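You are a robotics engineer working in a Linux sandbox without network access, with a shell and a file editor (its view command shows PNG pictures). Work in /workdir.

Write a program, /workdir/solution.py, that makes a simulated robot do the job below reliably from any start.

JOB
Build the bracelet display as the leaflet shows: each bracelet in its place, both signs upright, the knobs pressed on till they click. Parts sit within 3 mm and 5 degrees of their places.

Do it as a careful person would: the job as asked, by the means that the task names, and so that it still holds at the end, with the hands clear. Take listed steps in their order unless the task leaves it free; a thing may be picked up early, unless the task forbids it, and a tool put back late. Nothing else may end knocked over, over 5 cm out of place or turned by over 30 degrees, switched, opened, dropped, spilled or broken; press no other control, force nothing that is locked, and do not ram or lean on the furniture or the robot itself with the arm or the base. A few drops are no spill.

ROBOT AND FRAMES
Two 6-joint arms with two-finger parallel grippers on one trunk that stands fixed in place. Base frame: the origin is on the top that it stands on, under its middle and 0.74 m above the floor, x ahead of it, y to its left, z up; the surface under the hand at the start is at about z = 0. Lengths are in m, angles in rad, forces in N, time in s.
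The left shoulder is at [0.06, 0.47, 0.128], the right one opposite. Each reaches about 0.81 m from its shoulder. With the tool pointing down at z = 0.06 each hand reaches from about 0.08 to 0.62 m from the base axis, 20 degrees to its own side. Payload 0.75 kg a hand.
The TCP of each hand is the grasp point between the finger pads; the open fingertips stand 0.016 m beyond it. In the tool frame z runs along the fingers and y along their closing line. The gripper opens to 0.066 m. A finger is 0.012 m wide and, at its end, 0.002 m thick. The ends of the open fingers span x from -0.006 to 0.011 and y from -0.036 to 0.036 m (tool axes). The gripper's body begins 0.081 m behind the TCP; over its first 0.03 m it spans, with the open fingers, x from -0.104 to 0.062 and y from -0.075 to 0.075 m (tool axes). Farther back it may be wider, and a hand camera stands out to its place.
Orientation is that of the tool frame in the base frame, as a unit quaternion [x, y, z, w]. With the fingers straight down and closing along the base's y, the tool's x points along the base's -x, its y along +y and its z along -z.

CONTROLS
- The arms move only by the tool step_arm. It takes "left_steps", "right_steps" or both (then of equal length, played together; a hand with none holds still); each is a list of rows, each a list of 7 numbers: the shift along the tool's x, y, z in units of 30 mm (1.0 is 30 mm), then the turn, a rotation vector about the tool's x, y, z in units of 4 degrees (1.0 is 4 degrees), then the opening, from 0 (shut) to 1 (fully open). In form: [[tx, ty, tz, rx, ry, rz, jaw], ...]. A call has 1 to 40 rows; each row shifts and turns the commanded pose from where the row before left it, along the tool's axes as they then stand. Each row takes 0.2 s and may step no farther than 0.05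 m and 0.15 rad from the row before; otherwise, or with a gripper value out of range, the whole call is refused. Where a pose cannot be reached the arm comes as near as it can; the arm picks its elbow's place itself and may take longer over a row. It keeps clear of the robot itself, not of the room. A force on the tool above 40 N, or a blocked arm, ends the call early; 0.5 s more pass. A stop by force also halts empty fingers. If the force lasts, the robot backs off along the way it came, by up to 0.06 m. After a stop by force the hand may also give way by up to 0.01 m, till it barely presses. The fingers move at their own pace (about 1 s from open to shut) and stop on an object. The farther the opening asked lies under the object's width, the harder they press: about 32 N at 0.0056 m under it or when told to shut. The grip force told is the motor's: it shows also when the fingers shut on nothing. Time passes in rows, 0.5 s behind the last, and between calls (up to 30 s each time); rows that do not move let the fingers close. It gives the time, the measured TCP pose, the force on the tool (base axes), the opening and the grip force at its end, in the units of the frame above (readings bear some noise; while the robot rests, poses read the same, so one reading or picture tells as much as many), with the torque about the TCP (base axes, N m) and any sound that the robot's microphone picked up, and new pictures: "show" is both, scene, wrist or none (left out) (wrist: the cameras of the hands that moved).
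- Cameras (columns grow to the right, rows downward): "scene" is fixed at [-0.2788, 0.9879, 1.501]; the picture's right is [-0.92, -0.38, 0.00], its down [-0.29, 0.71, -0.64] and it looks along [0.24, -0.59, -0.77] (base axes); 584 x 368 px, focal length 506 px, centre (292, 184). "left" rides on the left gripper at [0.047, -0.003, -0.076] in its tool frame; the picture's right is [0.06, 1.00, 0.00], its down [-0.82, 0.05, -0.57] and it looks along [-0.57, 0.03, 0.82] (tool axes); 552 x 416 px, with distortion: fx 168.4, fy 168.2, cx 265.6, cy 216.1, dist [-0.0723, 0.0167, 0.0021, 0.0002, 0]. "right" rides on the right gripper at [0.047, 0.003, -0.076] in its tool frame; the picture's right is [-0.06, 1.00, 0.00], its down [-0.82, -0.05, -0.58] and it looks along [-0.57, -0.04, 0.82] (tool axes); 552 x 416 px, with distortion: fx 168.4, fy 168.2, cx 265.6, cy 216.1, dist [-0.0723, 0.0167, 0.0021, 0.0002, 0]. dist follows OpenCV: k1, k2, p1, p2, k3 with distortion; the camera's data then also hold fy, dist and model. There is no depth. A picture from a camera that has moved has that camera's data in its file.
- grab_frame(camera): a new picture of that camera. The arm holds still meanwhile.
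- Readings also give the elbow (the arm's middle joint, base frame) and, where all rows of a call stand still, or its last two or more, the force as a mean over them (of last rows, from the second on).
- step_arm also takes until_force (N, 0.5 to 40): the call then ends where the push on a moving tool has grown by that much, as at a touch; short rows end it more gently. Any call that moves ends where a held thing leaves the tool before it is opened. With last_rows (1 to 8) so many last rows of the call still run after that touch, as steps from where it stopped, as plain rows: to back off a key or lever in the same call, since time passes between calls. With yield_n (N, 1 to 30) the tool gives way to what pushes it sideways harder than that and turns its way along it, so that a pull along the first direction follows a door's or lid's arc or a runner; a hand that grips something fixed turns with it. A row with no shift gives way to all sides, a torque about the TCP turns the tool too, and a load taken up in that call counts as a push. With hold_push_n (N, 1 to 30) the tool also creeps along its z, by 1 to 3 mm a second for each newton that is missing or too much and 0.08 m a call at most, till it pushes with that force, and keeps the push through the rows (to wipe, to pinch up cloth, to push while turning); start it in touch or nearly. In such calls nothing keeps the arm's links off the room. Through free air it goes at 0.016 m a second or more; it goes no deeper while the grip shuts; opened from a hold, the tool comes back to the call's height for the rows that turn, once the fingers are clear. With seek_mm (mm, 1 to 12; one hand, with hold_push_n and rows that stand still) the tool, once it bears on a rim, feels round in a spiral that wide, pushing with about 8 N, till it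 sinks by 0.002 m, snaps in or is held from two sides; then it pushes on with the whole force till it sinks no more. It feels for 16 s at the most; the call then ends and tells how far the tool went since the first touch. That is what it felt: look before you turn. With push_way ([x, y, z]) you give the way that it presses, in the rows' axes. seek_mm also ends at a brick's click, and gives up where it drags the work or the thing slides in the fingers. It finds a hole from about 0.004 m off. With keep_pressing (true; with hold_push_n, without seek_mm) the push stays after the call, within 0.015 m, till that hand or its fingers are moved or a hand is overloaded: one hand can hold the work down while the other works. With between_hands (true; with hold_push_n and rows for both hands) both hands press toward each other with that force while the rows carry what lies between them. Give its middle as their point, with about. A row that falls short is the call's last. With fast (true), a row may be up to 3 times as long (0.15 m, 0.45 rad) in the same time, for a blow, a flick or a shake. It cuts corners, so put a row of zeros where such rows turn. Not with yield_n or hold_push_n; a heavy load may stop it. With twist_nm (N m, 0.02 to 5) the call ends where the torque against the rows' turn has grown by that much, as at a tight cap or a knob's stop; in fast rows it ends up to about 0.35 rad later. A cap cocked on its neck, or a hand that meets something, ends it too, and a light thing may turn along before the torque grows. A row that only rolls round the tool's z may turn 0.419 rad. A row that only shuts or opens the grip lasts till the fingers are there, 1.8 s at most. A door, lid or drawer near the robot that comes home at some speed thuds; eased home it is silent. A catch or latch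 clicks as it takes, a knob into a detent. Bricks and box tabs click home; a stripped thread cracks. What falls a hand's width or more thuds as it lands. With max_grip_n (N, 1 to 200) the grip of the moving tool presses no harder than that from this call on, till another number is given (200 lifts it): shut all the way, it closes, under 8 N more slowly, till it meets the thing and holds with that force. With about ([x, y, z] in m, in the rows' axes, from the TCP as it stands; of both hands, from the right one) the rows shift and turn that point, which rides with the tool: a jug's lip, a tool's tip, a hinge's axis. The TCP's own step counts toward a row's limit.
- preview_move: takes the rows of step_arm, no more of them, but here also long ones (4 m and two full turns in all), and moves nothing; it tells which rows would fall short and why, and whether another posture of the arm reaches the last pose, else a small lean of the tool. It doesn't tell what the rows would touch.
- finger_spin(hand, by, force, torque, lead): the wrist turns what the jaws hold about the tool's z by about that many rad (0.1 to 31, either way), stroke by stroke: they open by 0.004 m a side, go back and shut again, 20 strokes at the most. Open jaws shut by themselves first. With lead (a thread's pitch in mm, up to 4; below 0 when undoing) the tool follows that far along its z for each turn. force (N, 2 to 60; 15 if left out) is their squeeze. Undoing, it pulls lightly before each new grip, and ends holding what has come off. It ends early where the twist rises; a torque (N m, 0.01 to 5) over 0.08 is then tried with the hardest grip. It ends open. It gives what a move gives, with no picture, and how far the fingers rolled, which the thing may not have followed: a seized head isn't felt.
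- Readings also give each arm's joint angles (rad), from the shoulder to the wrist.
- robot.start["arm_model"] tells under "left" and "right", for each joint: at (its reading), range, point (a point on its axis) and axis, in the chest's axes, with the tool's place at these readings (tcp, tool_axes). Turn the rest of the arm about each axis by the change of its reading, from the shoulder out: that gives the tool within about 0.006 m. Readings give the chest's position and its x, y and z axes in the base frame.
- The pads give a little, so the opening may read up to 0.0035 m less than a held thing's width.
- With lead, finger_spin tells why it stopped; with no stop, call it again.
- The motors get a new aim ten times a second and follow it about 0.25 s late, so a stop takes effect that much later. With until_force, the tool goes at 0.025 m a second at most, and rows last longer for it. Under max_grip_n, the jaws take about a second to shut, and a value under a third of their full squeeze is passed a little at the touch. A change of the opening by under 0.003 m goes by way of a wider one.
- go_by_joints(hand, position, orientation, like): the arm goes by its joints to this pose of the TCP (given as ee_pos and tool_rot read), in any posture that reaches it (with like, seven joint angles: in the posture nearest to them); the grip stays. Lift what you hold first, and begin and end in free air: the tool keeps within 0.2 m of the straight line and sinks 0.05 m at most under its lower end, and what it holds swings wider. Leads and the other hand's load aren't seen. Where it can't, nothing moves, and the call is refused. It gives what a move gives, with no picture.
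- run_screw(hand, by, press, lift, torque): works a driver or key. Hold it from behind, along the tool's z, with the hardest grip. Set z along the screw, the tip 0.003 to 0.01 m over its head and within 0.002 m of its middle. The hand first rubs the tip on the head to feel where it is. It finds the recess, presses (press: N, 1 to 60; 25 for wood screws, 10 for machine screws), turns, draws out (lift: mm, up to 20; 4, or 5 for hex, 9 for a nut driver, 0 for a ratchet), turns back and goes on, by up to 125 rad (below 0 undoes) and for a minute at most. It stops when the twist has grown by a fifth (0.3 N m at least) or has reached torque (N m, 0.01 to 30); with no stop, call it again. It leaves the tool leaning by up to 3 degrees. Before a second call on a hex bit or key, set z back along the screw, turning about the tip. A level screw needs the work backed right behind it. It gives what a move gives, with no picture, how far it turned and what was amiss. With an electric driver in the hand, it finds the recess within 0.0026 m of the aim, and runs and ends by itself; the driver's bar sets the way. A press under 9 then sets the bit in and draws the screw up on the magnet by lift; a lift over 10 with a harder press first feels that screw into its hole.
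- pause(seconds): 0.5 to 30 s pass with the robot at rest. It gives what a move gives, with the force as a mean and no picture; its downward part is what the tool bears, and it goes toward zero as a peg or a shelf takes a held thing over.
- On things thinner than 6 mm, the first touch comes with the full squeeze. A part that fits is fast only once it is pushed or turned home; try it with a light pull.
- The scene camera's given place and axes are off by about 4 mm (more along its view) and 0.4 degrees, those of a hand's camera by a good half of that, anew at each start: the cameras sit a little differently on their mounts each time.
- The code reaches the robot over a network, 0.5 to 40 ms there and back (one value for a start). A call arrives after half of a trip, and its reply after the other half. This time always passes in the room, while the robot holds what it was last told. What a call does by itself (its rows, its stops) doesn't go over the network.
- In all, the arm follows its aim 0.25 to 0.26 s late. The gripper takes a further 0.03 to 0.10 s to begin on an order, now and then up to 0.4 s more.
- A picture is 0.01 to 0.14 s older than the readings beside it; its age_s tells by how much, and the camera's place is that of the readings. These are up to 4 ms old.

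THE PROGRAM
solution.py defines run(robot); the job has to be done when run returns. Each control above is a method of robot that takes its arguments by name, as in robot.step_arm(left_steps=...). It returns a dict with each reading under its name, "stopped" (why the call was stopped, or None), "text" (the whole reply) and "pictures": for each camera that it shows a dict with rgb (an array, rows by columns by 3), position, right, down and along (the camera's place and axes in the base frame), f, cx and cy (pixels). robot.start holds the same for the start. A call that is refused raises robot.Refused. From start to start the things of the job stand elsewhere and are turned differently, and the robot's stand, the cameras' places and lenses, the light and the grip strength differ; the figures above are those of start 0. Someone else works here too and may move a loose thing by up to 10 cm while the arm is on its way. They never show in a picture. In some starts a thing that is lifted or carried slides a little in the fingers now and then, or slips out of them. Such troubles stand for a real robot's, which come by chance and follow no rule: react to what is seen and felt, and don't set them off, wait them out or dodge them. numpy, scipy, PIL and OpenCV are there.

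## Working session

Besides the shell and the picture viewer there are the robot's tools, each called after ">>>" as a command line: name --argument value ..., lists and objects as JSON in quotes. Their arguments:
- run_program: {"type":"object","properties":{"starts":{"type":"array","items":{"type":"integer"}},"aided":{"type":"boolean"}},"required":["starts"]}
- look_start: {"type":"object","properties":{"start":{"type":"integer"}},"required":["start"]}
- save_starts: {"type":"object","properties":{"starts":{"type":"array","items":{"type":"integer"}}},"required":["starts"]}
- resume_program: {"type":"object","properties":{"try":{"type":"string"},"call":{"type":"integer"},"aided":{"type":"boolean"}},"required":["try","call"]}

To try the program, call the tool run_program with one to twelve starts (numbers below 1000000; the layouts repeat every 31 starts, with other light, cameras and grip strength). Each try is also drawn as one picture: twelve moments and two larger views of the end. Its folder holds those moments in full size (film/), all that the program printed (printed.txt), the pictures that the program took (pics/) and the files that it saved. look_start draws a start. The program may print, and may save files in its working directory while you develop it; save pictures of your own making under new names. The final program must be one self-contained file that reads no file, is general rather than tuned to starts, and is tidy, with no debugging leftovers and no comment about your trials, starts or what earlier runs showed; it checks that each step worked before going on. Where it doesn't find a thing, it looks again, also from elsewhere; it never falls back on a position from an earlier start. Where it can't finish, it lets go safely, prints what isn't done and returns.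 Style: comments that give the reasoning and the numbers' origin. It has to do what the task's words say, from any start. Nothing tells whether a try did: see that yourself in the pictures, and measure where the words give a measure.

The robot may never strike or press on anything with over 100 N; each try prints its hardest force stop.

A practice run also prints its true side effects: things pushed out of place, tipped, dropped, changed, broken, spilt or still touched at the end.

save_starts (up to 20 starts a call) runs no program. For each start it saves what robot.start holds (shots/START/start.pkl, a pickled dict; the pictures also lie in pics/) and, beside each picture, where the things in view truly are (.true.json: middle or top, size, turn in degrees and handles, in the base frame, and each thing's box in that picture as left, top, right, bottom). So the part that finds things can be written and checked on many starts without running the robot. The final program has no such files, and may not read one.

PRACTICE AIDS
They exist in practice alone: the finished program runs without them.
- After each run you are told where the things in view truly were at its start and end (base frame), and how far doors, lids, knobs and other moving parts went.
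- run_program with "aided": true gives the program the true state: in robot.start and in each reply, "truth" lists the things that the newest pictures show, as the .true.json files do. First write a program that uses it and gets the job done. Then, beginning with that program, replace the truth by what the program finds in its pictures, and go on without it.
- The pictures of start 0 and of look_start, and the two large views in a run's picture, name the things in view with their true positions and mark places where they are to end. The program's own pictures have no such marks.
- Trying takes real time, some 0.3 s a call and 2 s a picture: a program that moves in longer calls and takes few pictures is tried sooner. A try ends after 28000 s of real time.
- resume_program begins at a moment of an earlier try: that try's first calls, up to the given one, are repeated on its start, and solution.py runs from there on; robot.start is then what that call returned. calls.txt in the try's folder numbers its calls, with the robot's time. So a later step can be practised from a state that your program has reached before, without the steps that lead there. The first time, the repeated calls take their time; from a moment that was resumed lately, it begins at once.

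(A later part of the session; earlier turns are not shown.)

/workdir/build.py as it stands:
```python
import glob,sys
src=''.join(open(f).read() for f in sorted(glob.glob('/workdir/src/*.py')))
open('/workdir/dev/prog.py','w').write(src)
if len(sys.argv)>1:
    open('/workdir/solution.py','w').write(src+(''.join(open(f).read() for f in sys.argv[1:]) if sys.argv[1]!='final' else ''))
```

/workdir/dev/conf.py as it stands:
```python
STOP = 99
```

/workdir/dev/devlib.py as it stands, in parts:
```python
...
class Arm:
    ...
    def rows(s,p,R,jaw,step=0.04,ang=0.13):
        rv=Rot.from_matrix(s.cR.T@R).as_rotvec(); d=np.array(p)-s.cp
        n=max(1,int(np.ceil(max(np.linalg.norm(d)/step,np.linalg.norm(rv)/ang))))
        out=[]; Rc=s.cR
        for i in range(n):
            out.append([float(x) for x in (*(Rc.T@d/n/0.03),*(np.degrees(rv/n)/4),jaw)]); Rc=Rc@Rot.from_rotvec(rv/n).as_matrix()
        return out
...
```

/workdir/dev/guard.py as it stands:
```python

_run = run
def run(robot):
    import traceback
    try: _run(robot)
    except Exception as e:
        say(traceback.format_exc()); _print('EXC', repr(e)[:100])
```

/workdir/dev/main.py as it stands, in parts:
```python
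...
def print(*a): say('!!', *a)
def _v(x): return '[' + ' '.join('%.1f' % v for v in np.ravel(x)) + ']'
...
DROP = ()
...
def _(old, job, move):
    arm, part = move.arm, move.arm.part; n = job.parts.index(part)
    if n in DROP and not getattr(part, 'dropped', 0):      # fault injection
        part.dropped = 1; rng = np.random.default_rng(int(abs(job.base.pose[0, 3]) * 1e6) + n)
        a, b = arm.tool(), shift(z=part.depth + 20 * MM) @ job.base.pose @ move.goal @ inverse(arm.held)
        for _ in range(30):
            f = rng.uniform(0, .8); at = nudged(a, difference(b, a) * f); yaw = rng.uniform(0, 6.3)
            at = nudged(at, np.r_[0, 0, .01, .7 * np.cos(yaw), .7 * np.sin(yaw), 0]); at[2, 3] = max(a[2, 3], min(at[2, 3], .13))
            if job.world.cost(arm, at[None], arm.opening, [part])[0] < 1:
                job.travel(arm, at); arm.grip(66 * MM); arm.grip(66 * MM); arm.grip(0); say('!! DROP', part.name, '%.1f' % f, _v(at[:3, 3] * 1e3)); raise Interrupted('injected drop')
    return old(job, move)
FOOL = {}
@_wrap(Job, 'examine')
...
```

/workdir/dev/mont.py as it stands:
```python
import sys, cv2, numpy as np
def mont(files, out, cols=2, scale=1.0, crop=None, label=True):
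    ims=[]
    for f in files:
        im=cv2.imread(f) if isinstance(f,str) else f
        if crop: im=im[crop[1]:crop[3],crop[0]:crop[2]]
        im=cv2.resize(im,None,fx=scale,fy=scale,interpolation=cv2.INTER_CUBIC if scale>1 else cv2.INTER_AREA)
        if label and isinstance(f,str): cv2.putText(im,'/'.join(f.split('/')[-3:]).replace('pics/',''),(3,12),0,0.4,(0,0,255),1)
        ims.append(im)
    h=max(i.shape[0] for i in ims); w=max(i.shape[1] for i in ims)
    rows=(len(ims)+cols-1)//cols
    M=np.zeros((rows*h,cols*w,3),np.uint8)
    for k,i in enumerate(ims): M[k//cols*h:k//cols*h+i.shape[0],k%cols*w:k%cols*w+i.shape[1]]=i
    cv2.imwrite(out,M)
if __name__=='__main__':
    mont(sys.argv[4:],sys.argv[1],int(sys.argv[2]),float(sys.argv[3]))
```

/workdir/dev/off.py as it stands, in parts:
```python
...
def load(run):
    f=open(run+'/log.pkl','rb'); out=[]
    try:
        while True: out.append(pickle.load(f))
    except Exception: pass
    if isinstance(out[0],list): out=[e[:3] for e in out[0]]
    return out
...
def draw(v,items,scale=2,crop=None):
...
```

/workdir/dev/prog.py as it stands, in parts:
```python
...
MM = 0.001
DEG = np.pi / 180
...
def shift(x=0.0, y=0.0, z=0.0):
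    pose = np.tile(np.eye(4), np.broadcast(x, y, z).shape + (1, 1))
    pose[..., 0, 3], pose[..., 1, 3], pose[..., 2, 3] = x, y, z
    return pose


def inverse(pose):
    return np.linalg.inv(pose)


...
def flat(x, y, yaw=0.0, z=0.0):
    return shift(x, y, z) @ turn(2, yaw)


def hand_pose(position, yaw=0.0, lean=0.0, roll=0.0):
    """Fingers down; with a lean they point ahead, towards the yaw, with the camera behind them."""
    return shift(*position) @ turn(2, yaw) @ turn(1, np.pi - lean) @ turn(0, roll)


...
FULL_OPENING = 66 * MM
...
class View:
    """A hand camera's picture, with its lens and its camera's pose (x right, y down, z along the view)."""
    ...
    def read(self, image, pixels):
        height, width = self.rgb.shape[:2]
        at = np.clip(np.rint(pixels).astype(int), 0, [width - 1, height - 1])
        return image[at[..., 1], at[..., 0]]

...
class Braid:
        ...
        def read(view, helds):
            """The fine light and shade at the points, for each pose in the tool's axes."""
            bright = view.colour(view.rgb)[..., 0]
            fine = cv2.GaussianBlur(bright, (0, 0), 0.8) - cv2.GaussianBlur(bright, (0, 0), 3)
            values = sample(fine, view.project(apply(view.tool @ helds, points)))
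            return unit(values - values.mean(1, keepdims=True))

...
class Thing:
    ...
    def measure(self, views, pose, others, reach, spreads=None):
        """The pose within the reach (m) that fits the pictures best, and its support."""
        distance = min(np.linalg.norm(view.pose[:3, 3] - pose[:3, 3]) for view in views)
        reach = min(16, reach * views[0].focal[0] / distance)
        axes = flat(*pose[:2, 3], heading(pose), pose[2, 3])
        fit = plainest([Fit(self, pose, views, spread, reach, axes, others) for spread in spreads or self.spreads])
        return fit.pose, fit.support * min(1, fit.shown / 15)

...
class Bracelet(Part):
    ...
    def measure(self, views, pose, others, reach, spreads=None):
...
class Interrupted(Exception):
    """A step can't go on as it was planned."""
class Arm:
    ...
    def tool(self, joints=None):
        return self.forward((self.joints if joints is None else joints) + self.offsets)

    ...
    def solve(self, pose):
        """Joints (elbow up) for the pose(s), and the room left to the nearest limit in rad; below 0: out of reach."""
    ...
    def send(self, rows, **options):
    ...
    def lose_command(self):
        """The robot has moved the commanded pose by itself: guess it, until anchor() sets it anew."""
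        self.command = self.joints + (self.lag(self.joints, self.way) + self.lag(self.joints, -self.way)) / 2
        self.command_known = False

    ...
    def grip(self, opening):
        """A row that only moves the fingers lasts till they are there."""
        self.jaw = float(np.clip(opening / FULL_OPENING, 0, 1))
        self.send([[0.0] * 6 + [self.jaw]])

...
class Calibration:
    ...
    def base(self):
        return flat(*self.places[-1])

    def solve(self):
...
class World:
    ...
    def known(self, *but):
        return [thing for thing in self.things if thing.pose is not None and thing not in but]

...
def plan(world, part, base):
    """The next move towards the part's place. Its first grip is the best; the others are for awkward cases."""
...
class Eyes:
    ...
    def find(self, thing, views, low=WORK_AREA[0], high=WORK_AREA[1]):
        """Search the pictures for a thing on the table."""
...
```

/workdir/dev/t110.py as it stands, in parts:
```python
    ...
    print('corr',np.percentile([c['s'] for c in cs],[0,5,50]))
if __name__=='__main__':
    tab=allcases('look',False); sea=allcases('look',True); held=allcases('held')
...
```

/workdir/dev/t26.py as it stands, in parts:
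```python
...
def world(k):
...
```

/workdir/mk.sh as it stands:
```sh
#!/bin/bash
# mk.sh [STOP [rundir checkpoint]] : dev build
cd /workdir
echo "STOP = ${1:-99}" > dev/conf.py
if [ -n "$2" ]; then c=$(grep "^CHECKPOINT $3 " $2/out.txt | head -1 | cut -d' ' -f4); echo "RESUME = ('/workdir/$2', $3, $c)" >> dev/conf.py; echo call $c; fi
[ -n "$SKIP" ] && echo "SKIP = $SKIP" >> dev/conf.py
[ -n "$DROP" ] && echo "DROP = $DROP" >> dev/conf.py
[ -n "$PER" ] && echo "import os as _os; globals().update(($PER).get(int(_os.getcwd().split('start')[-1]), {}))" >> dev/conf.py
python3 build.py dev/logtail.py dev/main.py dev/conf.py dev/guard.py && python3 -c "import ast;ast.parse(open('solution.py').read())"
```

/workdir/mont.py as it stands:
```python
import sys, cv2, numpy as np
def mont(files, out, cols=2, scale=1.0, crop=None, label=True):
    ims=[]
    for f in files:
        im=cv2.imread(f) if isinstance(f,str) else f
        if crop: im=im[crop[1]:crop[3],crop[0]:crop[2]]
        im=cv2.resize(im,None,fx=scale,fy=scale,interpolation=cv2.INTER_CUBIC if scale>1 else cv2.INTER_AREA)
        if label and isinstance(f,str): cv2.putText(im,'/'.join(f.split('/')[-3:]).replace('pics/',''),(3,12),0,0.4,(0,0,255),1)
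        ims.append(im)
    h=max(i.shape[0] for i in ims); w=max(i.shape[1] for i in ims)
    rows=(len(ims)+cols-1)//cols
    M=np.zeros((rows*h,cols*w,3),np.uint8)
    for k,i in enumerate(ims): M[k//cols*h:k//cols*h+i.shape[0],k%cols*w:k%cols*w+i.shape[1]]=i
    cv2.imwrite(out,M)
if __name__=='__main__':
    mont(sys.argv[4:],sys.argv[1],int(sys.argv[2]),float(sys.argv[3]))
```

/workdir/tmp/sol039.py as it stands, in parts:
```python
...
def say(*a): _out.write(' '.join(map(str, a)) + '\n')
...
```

View /workdir/tmp/a.png

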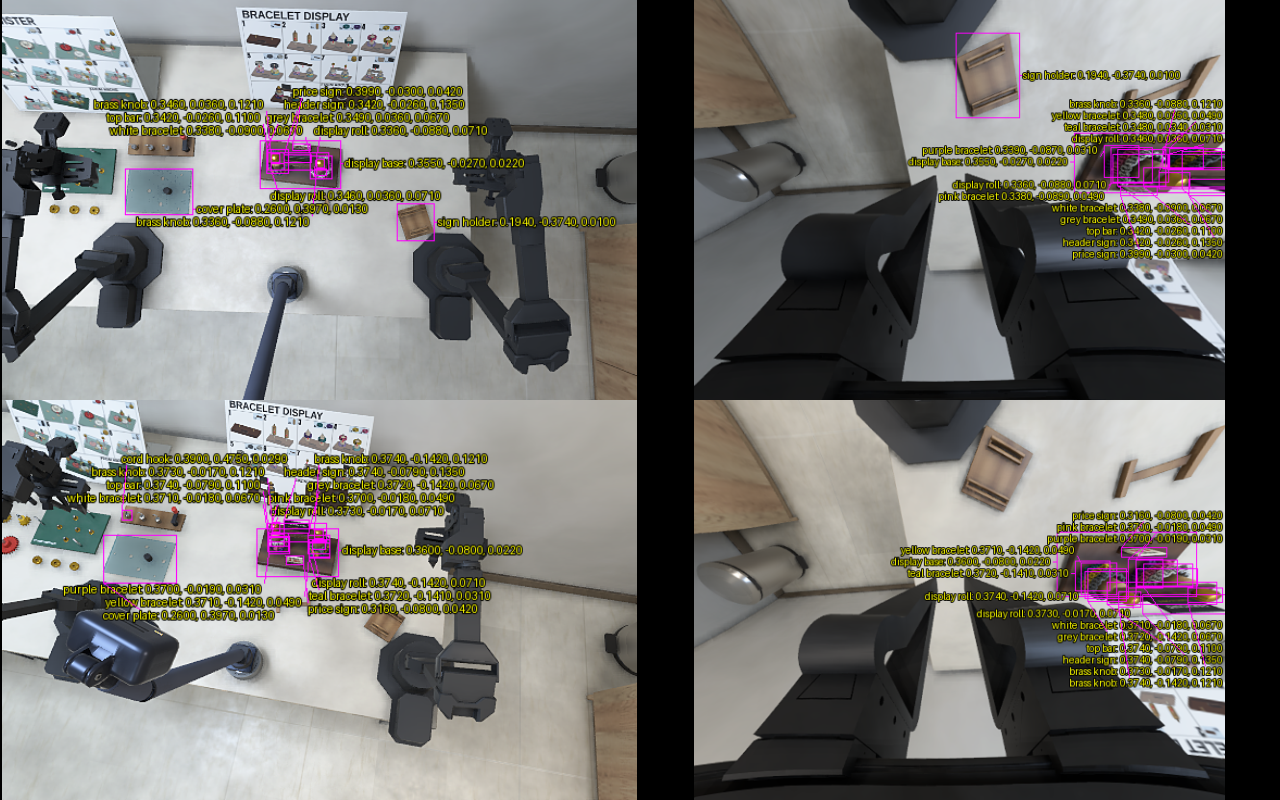

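```bash
cd /workdir && cat dev/off.py | head -70; sed -n 110,272p src/20_pictures.py
```

```text
import sys,pickle,json,glob,time; sys.path.insert(0,'/workdir/dev'); sys.path.insert(0,'/workdir')
from prog import *
from mont import mont
np.set_printoptions(linewidth=200,suppress=True,precision=2)
class Fake:
    def __init__(s,start): s.start=start
def load(run):
    f=open(run+'/log.pkl','rb'); out=[]
    try:
        while True: out.append(pickle.load(f))
    except Exception: pass
    if isinstance(out[0],list): out=[e[:3] for e in out[0]]
    return out
def pic(p):
    return p if p['rgb'].ndim==3 else dict(p,rgb=cv2.imdecode(p['rgb'],1))
def draw(v,items,scale=2,crop=None):
    im=cv2.resize(v.rgb[...,::-1].copy(),None,fx=scale,fy=scale,interpolation=cv2.INTER_CUBIC); allp=[]
    for faces,pose in items:
        for pieces,paint in faces:
            P,px,n=v.outline(pieces,pose,v.hidden); allp.append(px)
            for p in px: cv2.circle(im,tuple(np.rint(((p+.5)*scale-.5)*16).astype(int)),12,(0,255,0),-1,cv2.LINE_AA,4)
    if crop:
        allp=np.vstack(allp); c=(allp.min(0)+allp.max(0))/2 if len(allp) else np.array([276,150])
        im=cv2.getRectSubPix(im,(int(crop[0]*scale),int(crop[1]*scale)),tuple(map(float,c*scale)))
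    return im
def replay(run):
    """views of an e2 run with calibration redone; cached"""
    import os
    log=load(run); rb=Fake(log[0][2]); arms={s:Arm(rb,s) for s in('right','left')}; C=Calibration(list(arms.values())); V=[]; truth={}
    for e in log:
        if e[0]=='note':
            if e[1]=='view': V[-1].tag=e[2]['tag']
            continue
        n,k,r=e; t=r.get('truth',[]) if isinstance(r,dict) else []; t=t['things'] if isinstance(t,dict) else t
        for x in t: truth[(x['name'],round(x['centre'][0],2),round(x['centre'][1],2))]=x
        if 'right_joint angles' in r:
            for A in arms.values(): A.take(r)
        for side,p in r['pictures'].items():
            if side!='scene':
                A=arms[side]; V.append(View(pic(p),A)); V[-1].tag='start'
    truth=list(truth.values()); b=[t for t in truth if t['name']=='display base'][0]
    if os.path.exists(run+'/cal.pkl'): cal=pickle.load(open(run+'/cal.pkl','rb'))
    else:
        for v in V[:2]: C.see_fingers(v)
        for v in V:
            if v.tag=='base' or (v.tag=='survey' and not any(s[0] is v.arm and s[1] is not None for s in C.evidence)):
                v.update()
                if v.tag=='survey':
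                    sc,pose=search([v],WALNUT,Base.stencils,np.arange(0,180,6)*DEG,(.15,-.3),(.55,.15),(),1)[0]
                    f=max([Fit(Base.faces,pose@turn(2,a),[v],[.03]*3+[.1]*3,16) for a in(0,np.pi)],key=lambda f:f.support)
                    if not C.places: C.places.append(np.r_[f.pose[:2,3],heading(f.pose)])
                else: f=Fit(Base.faces,C.base(),[v],[.02]*3+[.06]*3,16)
                if f.support>.6: C.see_base(v,f)
        cal=(C.places,{s:(a.offsets,a.mount) for s,a in arms.items()}); pickle.dump(cal,open(run+'/cal.pkl','wb'))
    for s,a in arms.items(): a.offsets,a.mount=cal[1][s]
    for v in V: v.update()
    return V,truth,flat(*cal[0][-1])
RUNS=['runs/010_start7']+sorted(r for r in glob.glob('runs/011_*') if not r.endswith('12'))
def tpose(t,z=None):
    return flat(t['centre'][0],t['centre'][1],t['yaw']*DEG,t['foot_top_z'][0] if z is None else z)
def target(v,truth):
    ts=[t for t in truth if t['name']==v.tag]
    return min(ts,key=lambda t:np.linalg.norm(v.project(np.array(t['centre']))-[265,110]))
def crop(v,p,w,h,scale):
    c=v.project(np.array(p)); im=cv2.getRectSubPix(v.rgb[...,::-1].copy(),(w,h),tuple(map(float,c)))
    return cv2.resize(im,None,fx=scale,fy=scale,interpolation=cv2.INTER_CUBIC)
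def mine(T,B):
    """truth -> my frame through the base; returns function(t,z)->pose"""
    b=[t for t in T if t['name']=='display base'][0]; M=B@inverse(flat(b['centre'][0],b['centre'][1],(b['yaw']+90)*DEG))
    return lambda t,z=None: M@tpose(t,z)
                corners = corners[::-1]
            corners = np.append(corners, corners[0])
            arc = np.cumsum(np.append(0, np.linalg.norm(np.diff(rays[corners], axis=0), axis=1) + 1e-9))
            count = max(8, int(arc[-1] * self.focal[0] / spacing))
            at = (np.arange(count) + 0.5) * arc[-1] / count
            edge = np.searchsorted(arc, at) - 1
            along = np.diff(piece[corners], axis=0)[edge]
            points = piece[corners[edge]] + along * ((at - arc[edge]) / np.diff(arc)[edge])[:, None]
            yield apply(pose, points), unit(along) @ pose[:3, :3].T

    def polygons(self, rims):
        """The rims in the picture, in eighths of a pixel; of those behind the camera, nothing."""
        points = np.vstack(rims)
        ends = np.cumsum([len(rim) for rim in rims])[:-1]
        ahead = (points - self.pose[:3, 3]) @ self.pose[:3, 2] > 0
        pixels = np.rint(self.project(points) * 8).astype(np.int32)
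        return [polygon for polygon, shown in zip(np.split(pixels, ends), np.split(ahead, ends)) if shown.any()]

    def filled(self, polygons, values=itertools.repeat(1)):
        mask = np.zeros(self.rgb.shape[:2], np.uint8)
        for polygon, value in zip(polygons, values):
            cv2.fillPoly(mask, [polygon], value, shift=3)
        return mask

    def mask(self, pieces, pose):
        return self.filled(self.polygons([points for points, _ in self.rims(pieces, pose, 1.5)]))

    def covered(self, others):
        """For each pixel, below what height (mm) the fingers or these things may hide what is there: the camera looks down."""
        for thing in others:
            if self.covers.get(thing, [None])[0] is not thing.pose:
                tops = [int(min(apply(thing.pose, piece)[:, 2].max() / MM, 255)) for piece in thing.hull()]
                rims = [points for points, _ in self.rims(thing.hull(), thing.pose, 2)]
                self.covers[thing] = thing.pose, [(polygon, top) for rim, top in zip(rims, tops) for polygon in self.polygons([rim])]
        covers = sorted((cover for thing in others for cover in self.covers[thing][1]), key=lambda cover: cover[1])
        heights = self.filled([polygon for polygon, _ in covers], [top for _, top in covers])
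        return np.maximum(self.hidden, cv2.dilate(heights, np.ones((5, 5), np.uint8)))

    def normals(self, points, along):
        pixels = self.project(points)
        return pixels, unit(self.project(points + 1e-4 * along) - pixels)[:, ::-1] * [1, -1]

    def outline(self, pieces, pose, hidden):
        """Points 3 pixels apart on the outline of all pieces together: in space, in the picture, and the outward normals."""
        rims, along = zip(*self.rims(pieces, pose, 1))
        points = np.vstack(rims)[::3]
        pixels, normals = self.normals(points, np.vstack(along)[::3])
        keep = self.shows(pixels, hidden, points[:, 2])
        if len(pieces) > 1:
            keep &= self.read(self.filled(self.polygons(rims)), pixels + 1.8 * normals) == 0
        return points[keep], pixels[keep], normals[keep]

    def edges(self, pixels, normals, reach, paint):
        """Along each normal, the best edge within the reach (pixels) with the paint on its inner side; and how good it is, 0 to 1.

        Next to a thing its shadow may be as dark as it is. But a shadow has no hue and fades slowly; so hue counts threefold, and
        of the change over 2 pixels (the blur's width), only what it has beyond the change before and behind.
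        """
        steps = np.arange(-reach - 3, reach + 3.1, 0.5)
        values = sample(self.rgb.astype(np.float32), pixels[:, None] + steps[:, None] * normals[:, None], cv2.INTER_CUBIC)
        tones = values / self.white @ (self.TONES * np.float32([1, 3, 3]))
        change = tones[:, 4:] - tones[:, :-4]
        slope = np.linalg.norm(change[:, 3:-3], axis=2)
        peak = (slope[:, 1:-1] >= slope[:, 2:]) & (slope[:, 1:-1] > slope[:, :-2])
        contrast = np.linalg.norm(change[:, 4:-4] - (change[:, :-8] + change[:, 8:]) / 2, axis=2) / (tones[:, 6:-6, 0] + 0.2)
        match = paint.match(self.colour(values))
        merit = peak * contrast / (contrast + 0.1) * (0.15 + 0.85 * match[:, 2:-10]) * (1 - 0.6 * match[:, 10:-2])
        steps = steps[6:-6]
        best = np.argmax(merit * (1 - 0.4 * np.abs(steps) / reach), axis=1)
        rows = np.arange(len(pixels))
        before, at, after = (slope[rows, best + k] for k in range(3))
        offset = steps[best] + np.clip(0.25 * (before - after) / np.minimum(before - 2 * at + after, -1e-6), -0.5, 0.5)
        return pixels + offset[:, None] * normals, merit[rows, best]


class Fit:
    """Moves a thing until its outline lies on the edges in the pictures.

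    spread: how far it may shift along and turn about the axes of frame (standard deviations). reach: how far off it may be at
    first, in pixels. others: things that may hide it. riders: those of them that stand on it, and whose outlines count too.
    """

    def __init__(self, thing, pose, views, spread, reach, frame=None, others=(), riders=()):
        self.first, self.frame = pose, shift(*pose[:3, 3]) if frame is None else frame
        self.faces = [(view, view.covered([other for other in others if other is not owner]),
                       [apply(place, piece) for piece in pieces], paint)
                      for owner, place in [(thing, np.eye(4))] + [(rider, rider.place) for rider in riders]
                      for pieces, paint in owner.faces for view in views]
        self.step, self.prior = np.zeros(7), np.diag(np.array([*spread, thing.paint.fringe]) ** -2)
        self.pose, self.information, self.shown, self.support = pose, self.prior, 0, 0.0
        while reach > 3:
            self.improve(int(reach))
            reach *= 0.6
        self.improve(3)
        self.improve(2)

    def at(self, step):
        return self.frame @ nudged(np.eye(4), step) @ inverse(self.frame) @ self.first

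    def improve(self, reach):
        rows = []
        around = [self.at(self.step[:6] + 1e-5 * e) @ inverse(self.pose) for e in np.eye(6)]
        for view, hidden, pieces, paint in self.faces:
            points, pixels, normals = view.outline(pieces, self.pose, hidden)
            if len(points):
                found, merit = view.edges(pixels + self.step[6] * normals, normals, reach, paint)
                slopes = ((view.project(apply(np.array(around), points)) - pixels) * normals).sum(-1).T / 1e-5
                rows.append(np.c_[slopes, np.ones(len(points)), ((found - pixels) * normals).sum(1) - self.step[6],
                                  merit * view.shows(found, hidden, points[:, 2])])
        if not rows:
            return
        rows = np.vstack(rows)
        slopes, gaps, trust = rows[:, :7], rows[:, 7], np.clip(rows[:, 8] / 0.4, 0, 1) ** 2
        change = np.zeros(7)
        for scale in np.geomspace(reach / 2, max(0.4, reach / 6), 8):      # far points count less and less
            weights = trust / (1 + ((gaps - slopes @ change) / scale) ** 2) / (1.2 * scale) ** 2
            self.information = slopes.T @ (weights[:, None] * slopes) + self.prior
            change = np.linalg.solve(self.information, slopes.T @ (weights * gaps) - self.prior @ self.step)
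        self.step = self.step + change
        self.pose = self.at(self.step[:6])
        self.shown = len(rows)
        self.support = np.mean((np.abs(gaps - slopes @ change) < 1) * np.sqrt(trust))      # the share of the outline that is borne out

    def doubt(self):
        """The covariance of the pose."""
        return np.linalg.inv(self.information)[:6, :6]


def search(views, paint, stencils, yaws, low, high, others=(), count=3, level=0):
    """The best places on the table, or at this level over it, for a pattern of paint, as (score, pose) pairs.

    stencils: (height, inside, outside); the last two tell of x and y (mm) whether the paint should be there, or should not.
    """
    margin, cell = (0.15, 5 * MM) if len(yaws) > 1 else (0.051, 3 * MM)      # the small things are the round ones
    points = grid(np.subtract(low, margin), np.add(high, margin), cell) + level * UP
    matches = [paint.map(view) for view in views]
    hidden = [view.covered(others) for view in views]
    layers = []
    for height, _, _ in stencils:
        total, weight = np.zeros((2, *points.shape[:2]), np.float32)
        for view, match, covered in zip(views, matches, hidden):
            pixels = view.project(points + height * MM * UP)
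            nearness = view.shows(pixels, covered, level + height * MM) * np.linalg.norm(points - view.pose[:3, 3], axis=-1) ** -6
            total += sample(match, pixels) * nearness
            weight += nearness
        layers.append((total / (weight + 1e-6), np.float32(weight > 0)))
    half = int(margin / cell)
    around = grid([-half, -half], [half + 1, half + 1], 1) * cell / MM
    scores = np.zeros((len(yaws), *points.shape[:2]), np.float32)
    for score, yaw in zip(scores, yaws):
        x, y, _ = np.moveaxis(apply(turn(2, -yaw), around), -1, 0)
        for (_, inside, outside), (layer, seen) in zip(stencils, layers):
            for sign, kernel in ((1, np.float32(inside(x, y))), (-1, np.float32(outside(x, y)))):
                if kernel.any():      # what is out of sight counts for nothing, but two thirds in sight are enough
                    shown = np.maximum(cv2.filter2D(seen, -1, kernel), 0.65 * kernel.sum())
                    score += sign * cv2.filter2D(layer, -1, kernel) / shown / len(stencils)
    best = np.where(((points[..., :2] >= low) & (points[..., :2] <= high)).all(-1), scores.max(0), -1)
    places = []
    for _ in range(count):
        at = np.unravel_index(best.argmax(), best.shape)
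        places.append((float(best[at]), flat(*points[at][:2], yaws[scores[:, at[0], at[1]].argmax()], level)))
        best[np.linalg.norm(points - points[at], axis=-1) < 0.02] = -1
    return places
```

```bash
cd /workdir && python3 build.py && cat > dev/t120.py <<'E'
from off import *
import prog
def ck(run,n):
    u=pickle.Unpickler(open('/workdir/runs/%s/ck%02d.pkl'%(run,n),'rb')); u.persistent_load=lambda k:getattr(prog,k); return u.load()
def fileview(job,run,n,opening=.029):
    f=glob.glob('/workdir/runs/%s/pics/%03d_*.json'%(run,n))[0]; j=json.load(open(f)); arm=[a for a in job.arms if a.side in f][0]
    j['rgb']=cv2.imread(f[:-4]+'png')[...,::-1].copy(); C=shift(*j['position']); C[:3,:3]=Rotation.from_matrix(np.array([j['right'],j['down'],j['along']]).T).as_matrix()
    o=arm.offsets; arm.offsets=0*o; arm.joints=arm.solve(C@inverse(arm.given_mount))[0]; arm.offsets=o; arm.opening=opening
    return View(j,arm)
if __name__=='__main__':
    job=ck('042_start166',8); bar=job.parts[8]; bar.taken_from=bar.pose; bar.pose=None
    for ns in ((488,490),(493,495),(497,499),(503,505),(509,511)):
        V=[fileview(job,'041_start166',n) for n in ns]; bar.pose=None
        r=job.find(bar,V,np.array([.15,-.28]),np.array([.45,.02]))
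        if r:
            rel=inverse(job.base.pose)@bar.pose; m=plan(job.world,bar,job.base.pose)
            print(ns,rel[:3,3]/MM,Rotation.from_matrix(rel[:3,:3]).as_euler('ZYX')/DEG,'cost',m.cost,'supp',bar.measure(V,bar.pose,job.world.known(bar),3*MM)[1])
            cv2.imwrite('/workdir/tmp/b%d.png'%ns[0],np.hstack([draw(v,[(bar.faces,bar.pose)],2,(250,250)) for v in V]))
        else: print(ns,'not found')
    fs=sorted(glob.glob('/workdir/tmp/b4[89]?.png')+glob.glob('/workdir/tmp/b50?.png'))[:4]; ims=[cv2.imread(f) for f in fs]
    while len(ims)<4: ims.append(ims[0]*0)
    cv2.imwrite('/workdir/tmp/a.png',cv2.resize(np.vstack([np.hstack(ims[:2]),np.hstack(ims[2:])]),None,fx=.75,fy=.75,interpolation=cv2.INTER_AREA))
E
cd dev && python3 t120.py
```

```text
(488, 490) [-44.93 -38.01  16.28] [ 89.22  -1.07 -14.03] cost inf supp 0.7200915769796179
(493, 495) [-43.68  33.65  20.  ] [89.4  -0.02  2.69] cost 8.374812302085374 supp 0.5341769491735482
(497, 499) [-44.58  42.89  20.76] [90.38  2.91 21.26] cost inf supp 0.6321451180168732
(503, 505) [-44.53 -43.96  22.97] [89.96  0.2   4.06] cost 20.350312155375043 supp 0.7172552656650154
(509, 511) [-36.2   46.35  32.67] [88.86 -1.19  1.79] cost 40.49178284535734 supp 0.6947951952592945/workdir/dev/t120.py:4: DeprecationWarning: Pickle, copy, and deepcopy support will be removed from itertools in Python 3.14.
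  u=pickle.Unpickler(open('/workdir/runs/%s/ck%02d.pkl'%(run,n),'rb')); u.persistent_load=lambda k:getattr(prog,k); return u.load()
```

View /workdir/tmp/a.png

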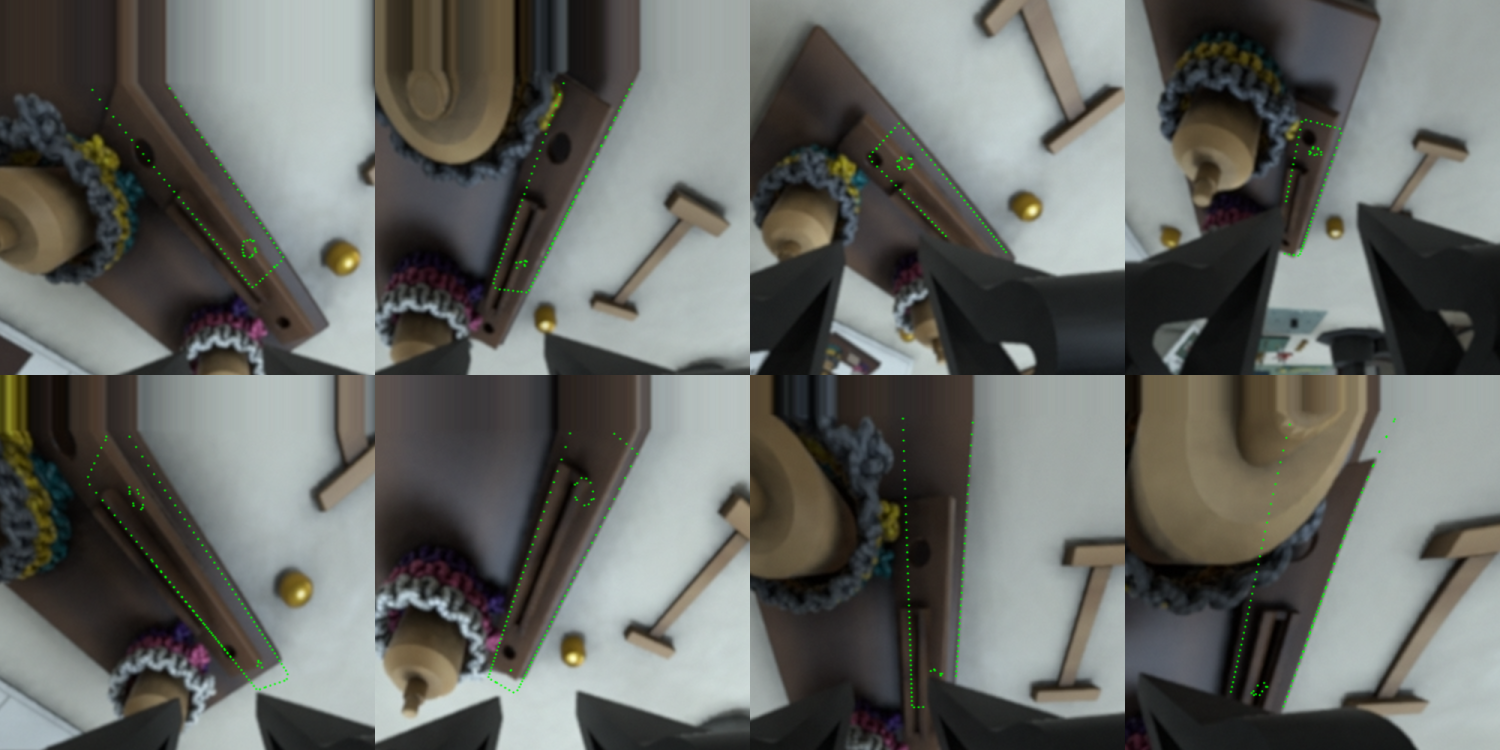

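```bash
cd /workdir/dev && cat > t121.py <<'E'
from t120 import *
job=ck('042_start166',8); bar=job.parts[8]; bar.taken_from=bar.pose; bar.pose=None; B=job.base.pose
ims=[]
for ns in ((488,490),(493,495),(497,499),(503,505),(509,511),(518,520)):
    V=[fileview(job,'041_start166',n) for n in ns]; others=job.world.known(bar); out=[]; t=time.time()
    for y in range(-40,61,10):
      for z in (26,33):
        g=B@flat(-42*MM,y*MM,np.pi/2,z*MM); p,s=bar.measure(V,g,others,8*MM); rel=inverse(B)@p
        out.append((s,rel,p))
    out.sort(key=lambda o:-o[0]); print(ns,'%.1fs'%(time.time()-t))
    for s,rel,p in out[:5]: print('   %.2f'%s,rel[:3,3]/MM,Rotation.from_matrix(rel[:3,:3]).as_euler('ZYX')/DEG)
    bar.pose=out[0][2]; print('   cost',plan(job.world,bar,B).cost); bar.pose=None
    ims.append(np.hstack([draw(v,[(bar.faces,out[0][2])],2,(250,250)) for v in V]))
cv2.imwrite('/workdir/tmp/a.png',cv2.resize(np.vstack([np.hstack(ims[:2]),np.hstack(ims[2:4]),np.hstack(ims[4:])]),None,fx=.7,fy=.7,interpolation=cv2.INTER_AREA))
E
python3 -W ignore t121.py
```

```text
(488, 490) 0.6s
   0.73 [-45.32   2.53  15.85] [90.17  1.72  0.61]
   0.72 [-46.11  31.19  13.73] [89.75  0.55  0.06]
   0.67 [-45.26  30.47  13.83] [89.83  1.34  3.86]
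   0.66 [-46.96 -10.95  16.89] [89.85  0.7  13.44]
   0.64 [-44.34  29.87  16.15] [ 90.61   3.31 -14.  ]
   cost 4.309920720260587
(493, 495) 0.6s
   0.63 [-44.52  42.65  18.91] [90.06  2.99  7.84]
   0.62 [-43.69  50.88  19.47] [89.65  1.48  2.23]
   0.60 [-43.79  52.16  22.19] [89.05 -0.3   8.13]
   0.59 [-43.53  21.37  21.12] [89.4   0.59 -0.96]
   0.59 [-43.88  33.08  20.38] [89.43  0.12  4.78]
   cost inf
(497, 499) 0.6s
   0.73 [-42.77 -39.48  22.35] [89.96  1.43 -7.16]
   0.73 [-42.92  -4.72  21.3 ] [89.94  1.15 -4.86]
   0.73 [-43.25 -27.34  20.88] [90.09  1.63 -0.05]
   0.71 [-42.8   -4.21  21.9 ] [90.25  1.92 -5.34]
   0.70 [-43.    -4.67  21.79] [90.02  1.2  -3.74]
   cost 2.551586900442223
(503, 505) 0.8s
   0.65 [-42.61 -31.13  25.16] [87.13 -3.38  4.17]
   0.65 [-42.01 -36.58  25.93] [85.81 -5.01  4.32]
   0.64 [-42.62 -32.75  25.16] [87.13 -3.36  4.16]
   0.62 [-39.95 -43.44  36.57] [ 88.72  -4.1  -21.  ]
   0.62 [-41.67 -20.02  26.28] [86.96 -3.56  4.18]
   cost 8.872419640648356
(509, 511) 0.7s
   0.94 [-39.89  12.97  27.46] [88.96 -0.92  1.98]
   0.91 [-39.82  17.15  27.51] [89.03 -0.81  1.9 ]
   0.91 [-39.91  13.11  27.43] [89.07 -0.75  1.94]
   0.91 [-39.81  19.6   27.57] [89.03 -0.83  1.94]
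   0.84 [-40.13   5.44  27.33] [88.95 -0.94  1.87]
   cost 0.7368606399270512
(518, 520) 0.6s
   0.79 [-43.13  22.72  23.9 ] [89.32 -0.05  2.87]
   0.77 [-43.02  21.99  24.33] [89.23 -0.36  3.14]
   0.76 [-43.05  22.25  24.21] [89.19 -0.41  2.98]
   0.75 [-43.07  22.28  24.18] [89.22 -0.3   2.89]
   0.73 [-43.22   9.11  24.2 ] [89.13 -0.53  3.08]
   cost 2.661969305275666
```

View /workdir/tmp/a.png

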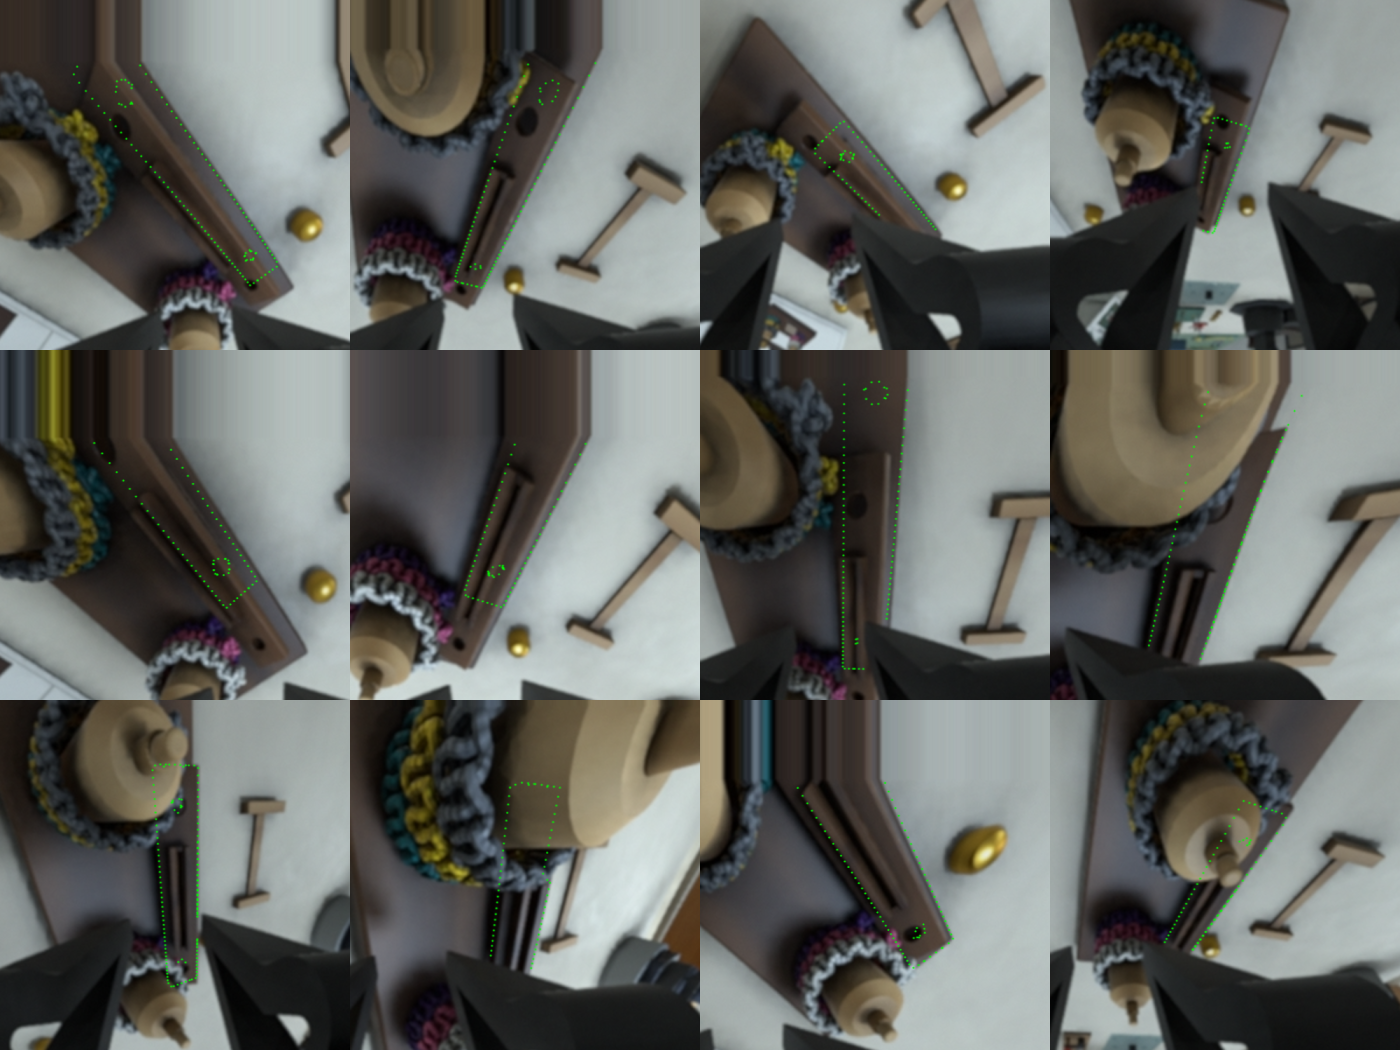

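```bash
cd /workdir && python3 - <<'E'
s=open('dev/main.py').read()
a=s.index("    if n in DROP and not getattr(part, 'dropped', 0):"); b=s.index("    return old(job, move)\nFOOL")
s=s[:a]+'''    if n in DROP and not getattr(part, 'dropped', 0):      # fault injection: let go somewhere along the way
        part.dropped = 1; rng = np.random.default_rng(int(abs(job.base.pose[0, 3]) * 1e6) + n); send = arm.send
        def cut(rows, **k):
            del arm.send; i = int(rng.uniform(.1, .9) * len(rows)); jaw = min(1, (arm.opening + 12 * MM) / FULL_OPENING)
            with contextlib.suppress(Interrupted): send(rows[:i] + [r[:6] + [jaw] for r in rows[i:i + 3]])
            arm.lose_command(); arm.grip(0); say('!! DROP', part.name, i, len(rows), _v(arm.tool()[:3, 3] * 1e3)); raise Interrupted('injected drop')
        arm.send = cut
'''+s[b:]
open('dev/main.py','w').write(s)
E
DROP='[1,4,8,9,10]' ./mk.sh 11
```

```text
(no output)
```

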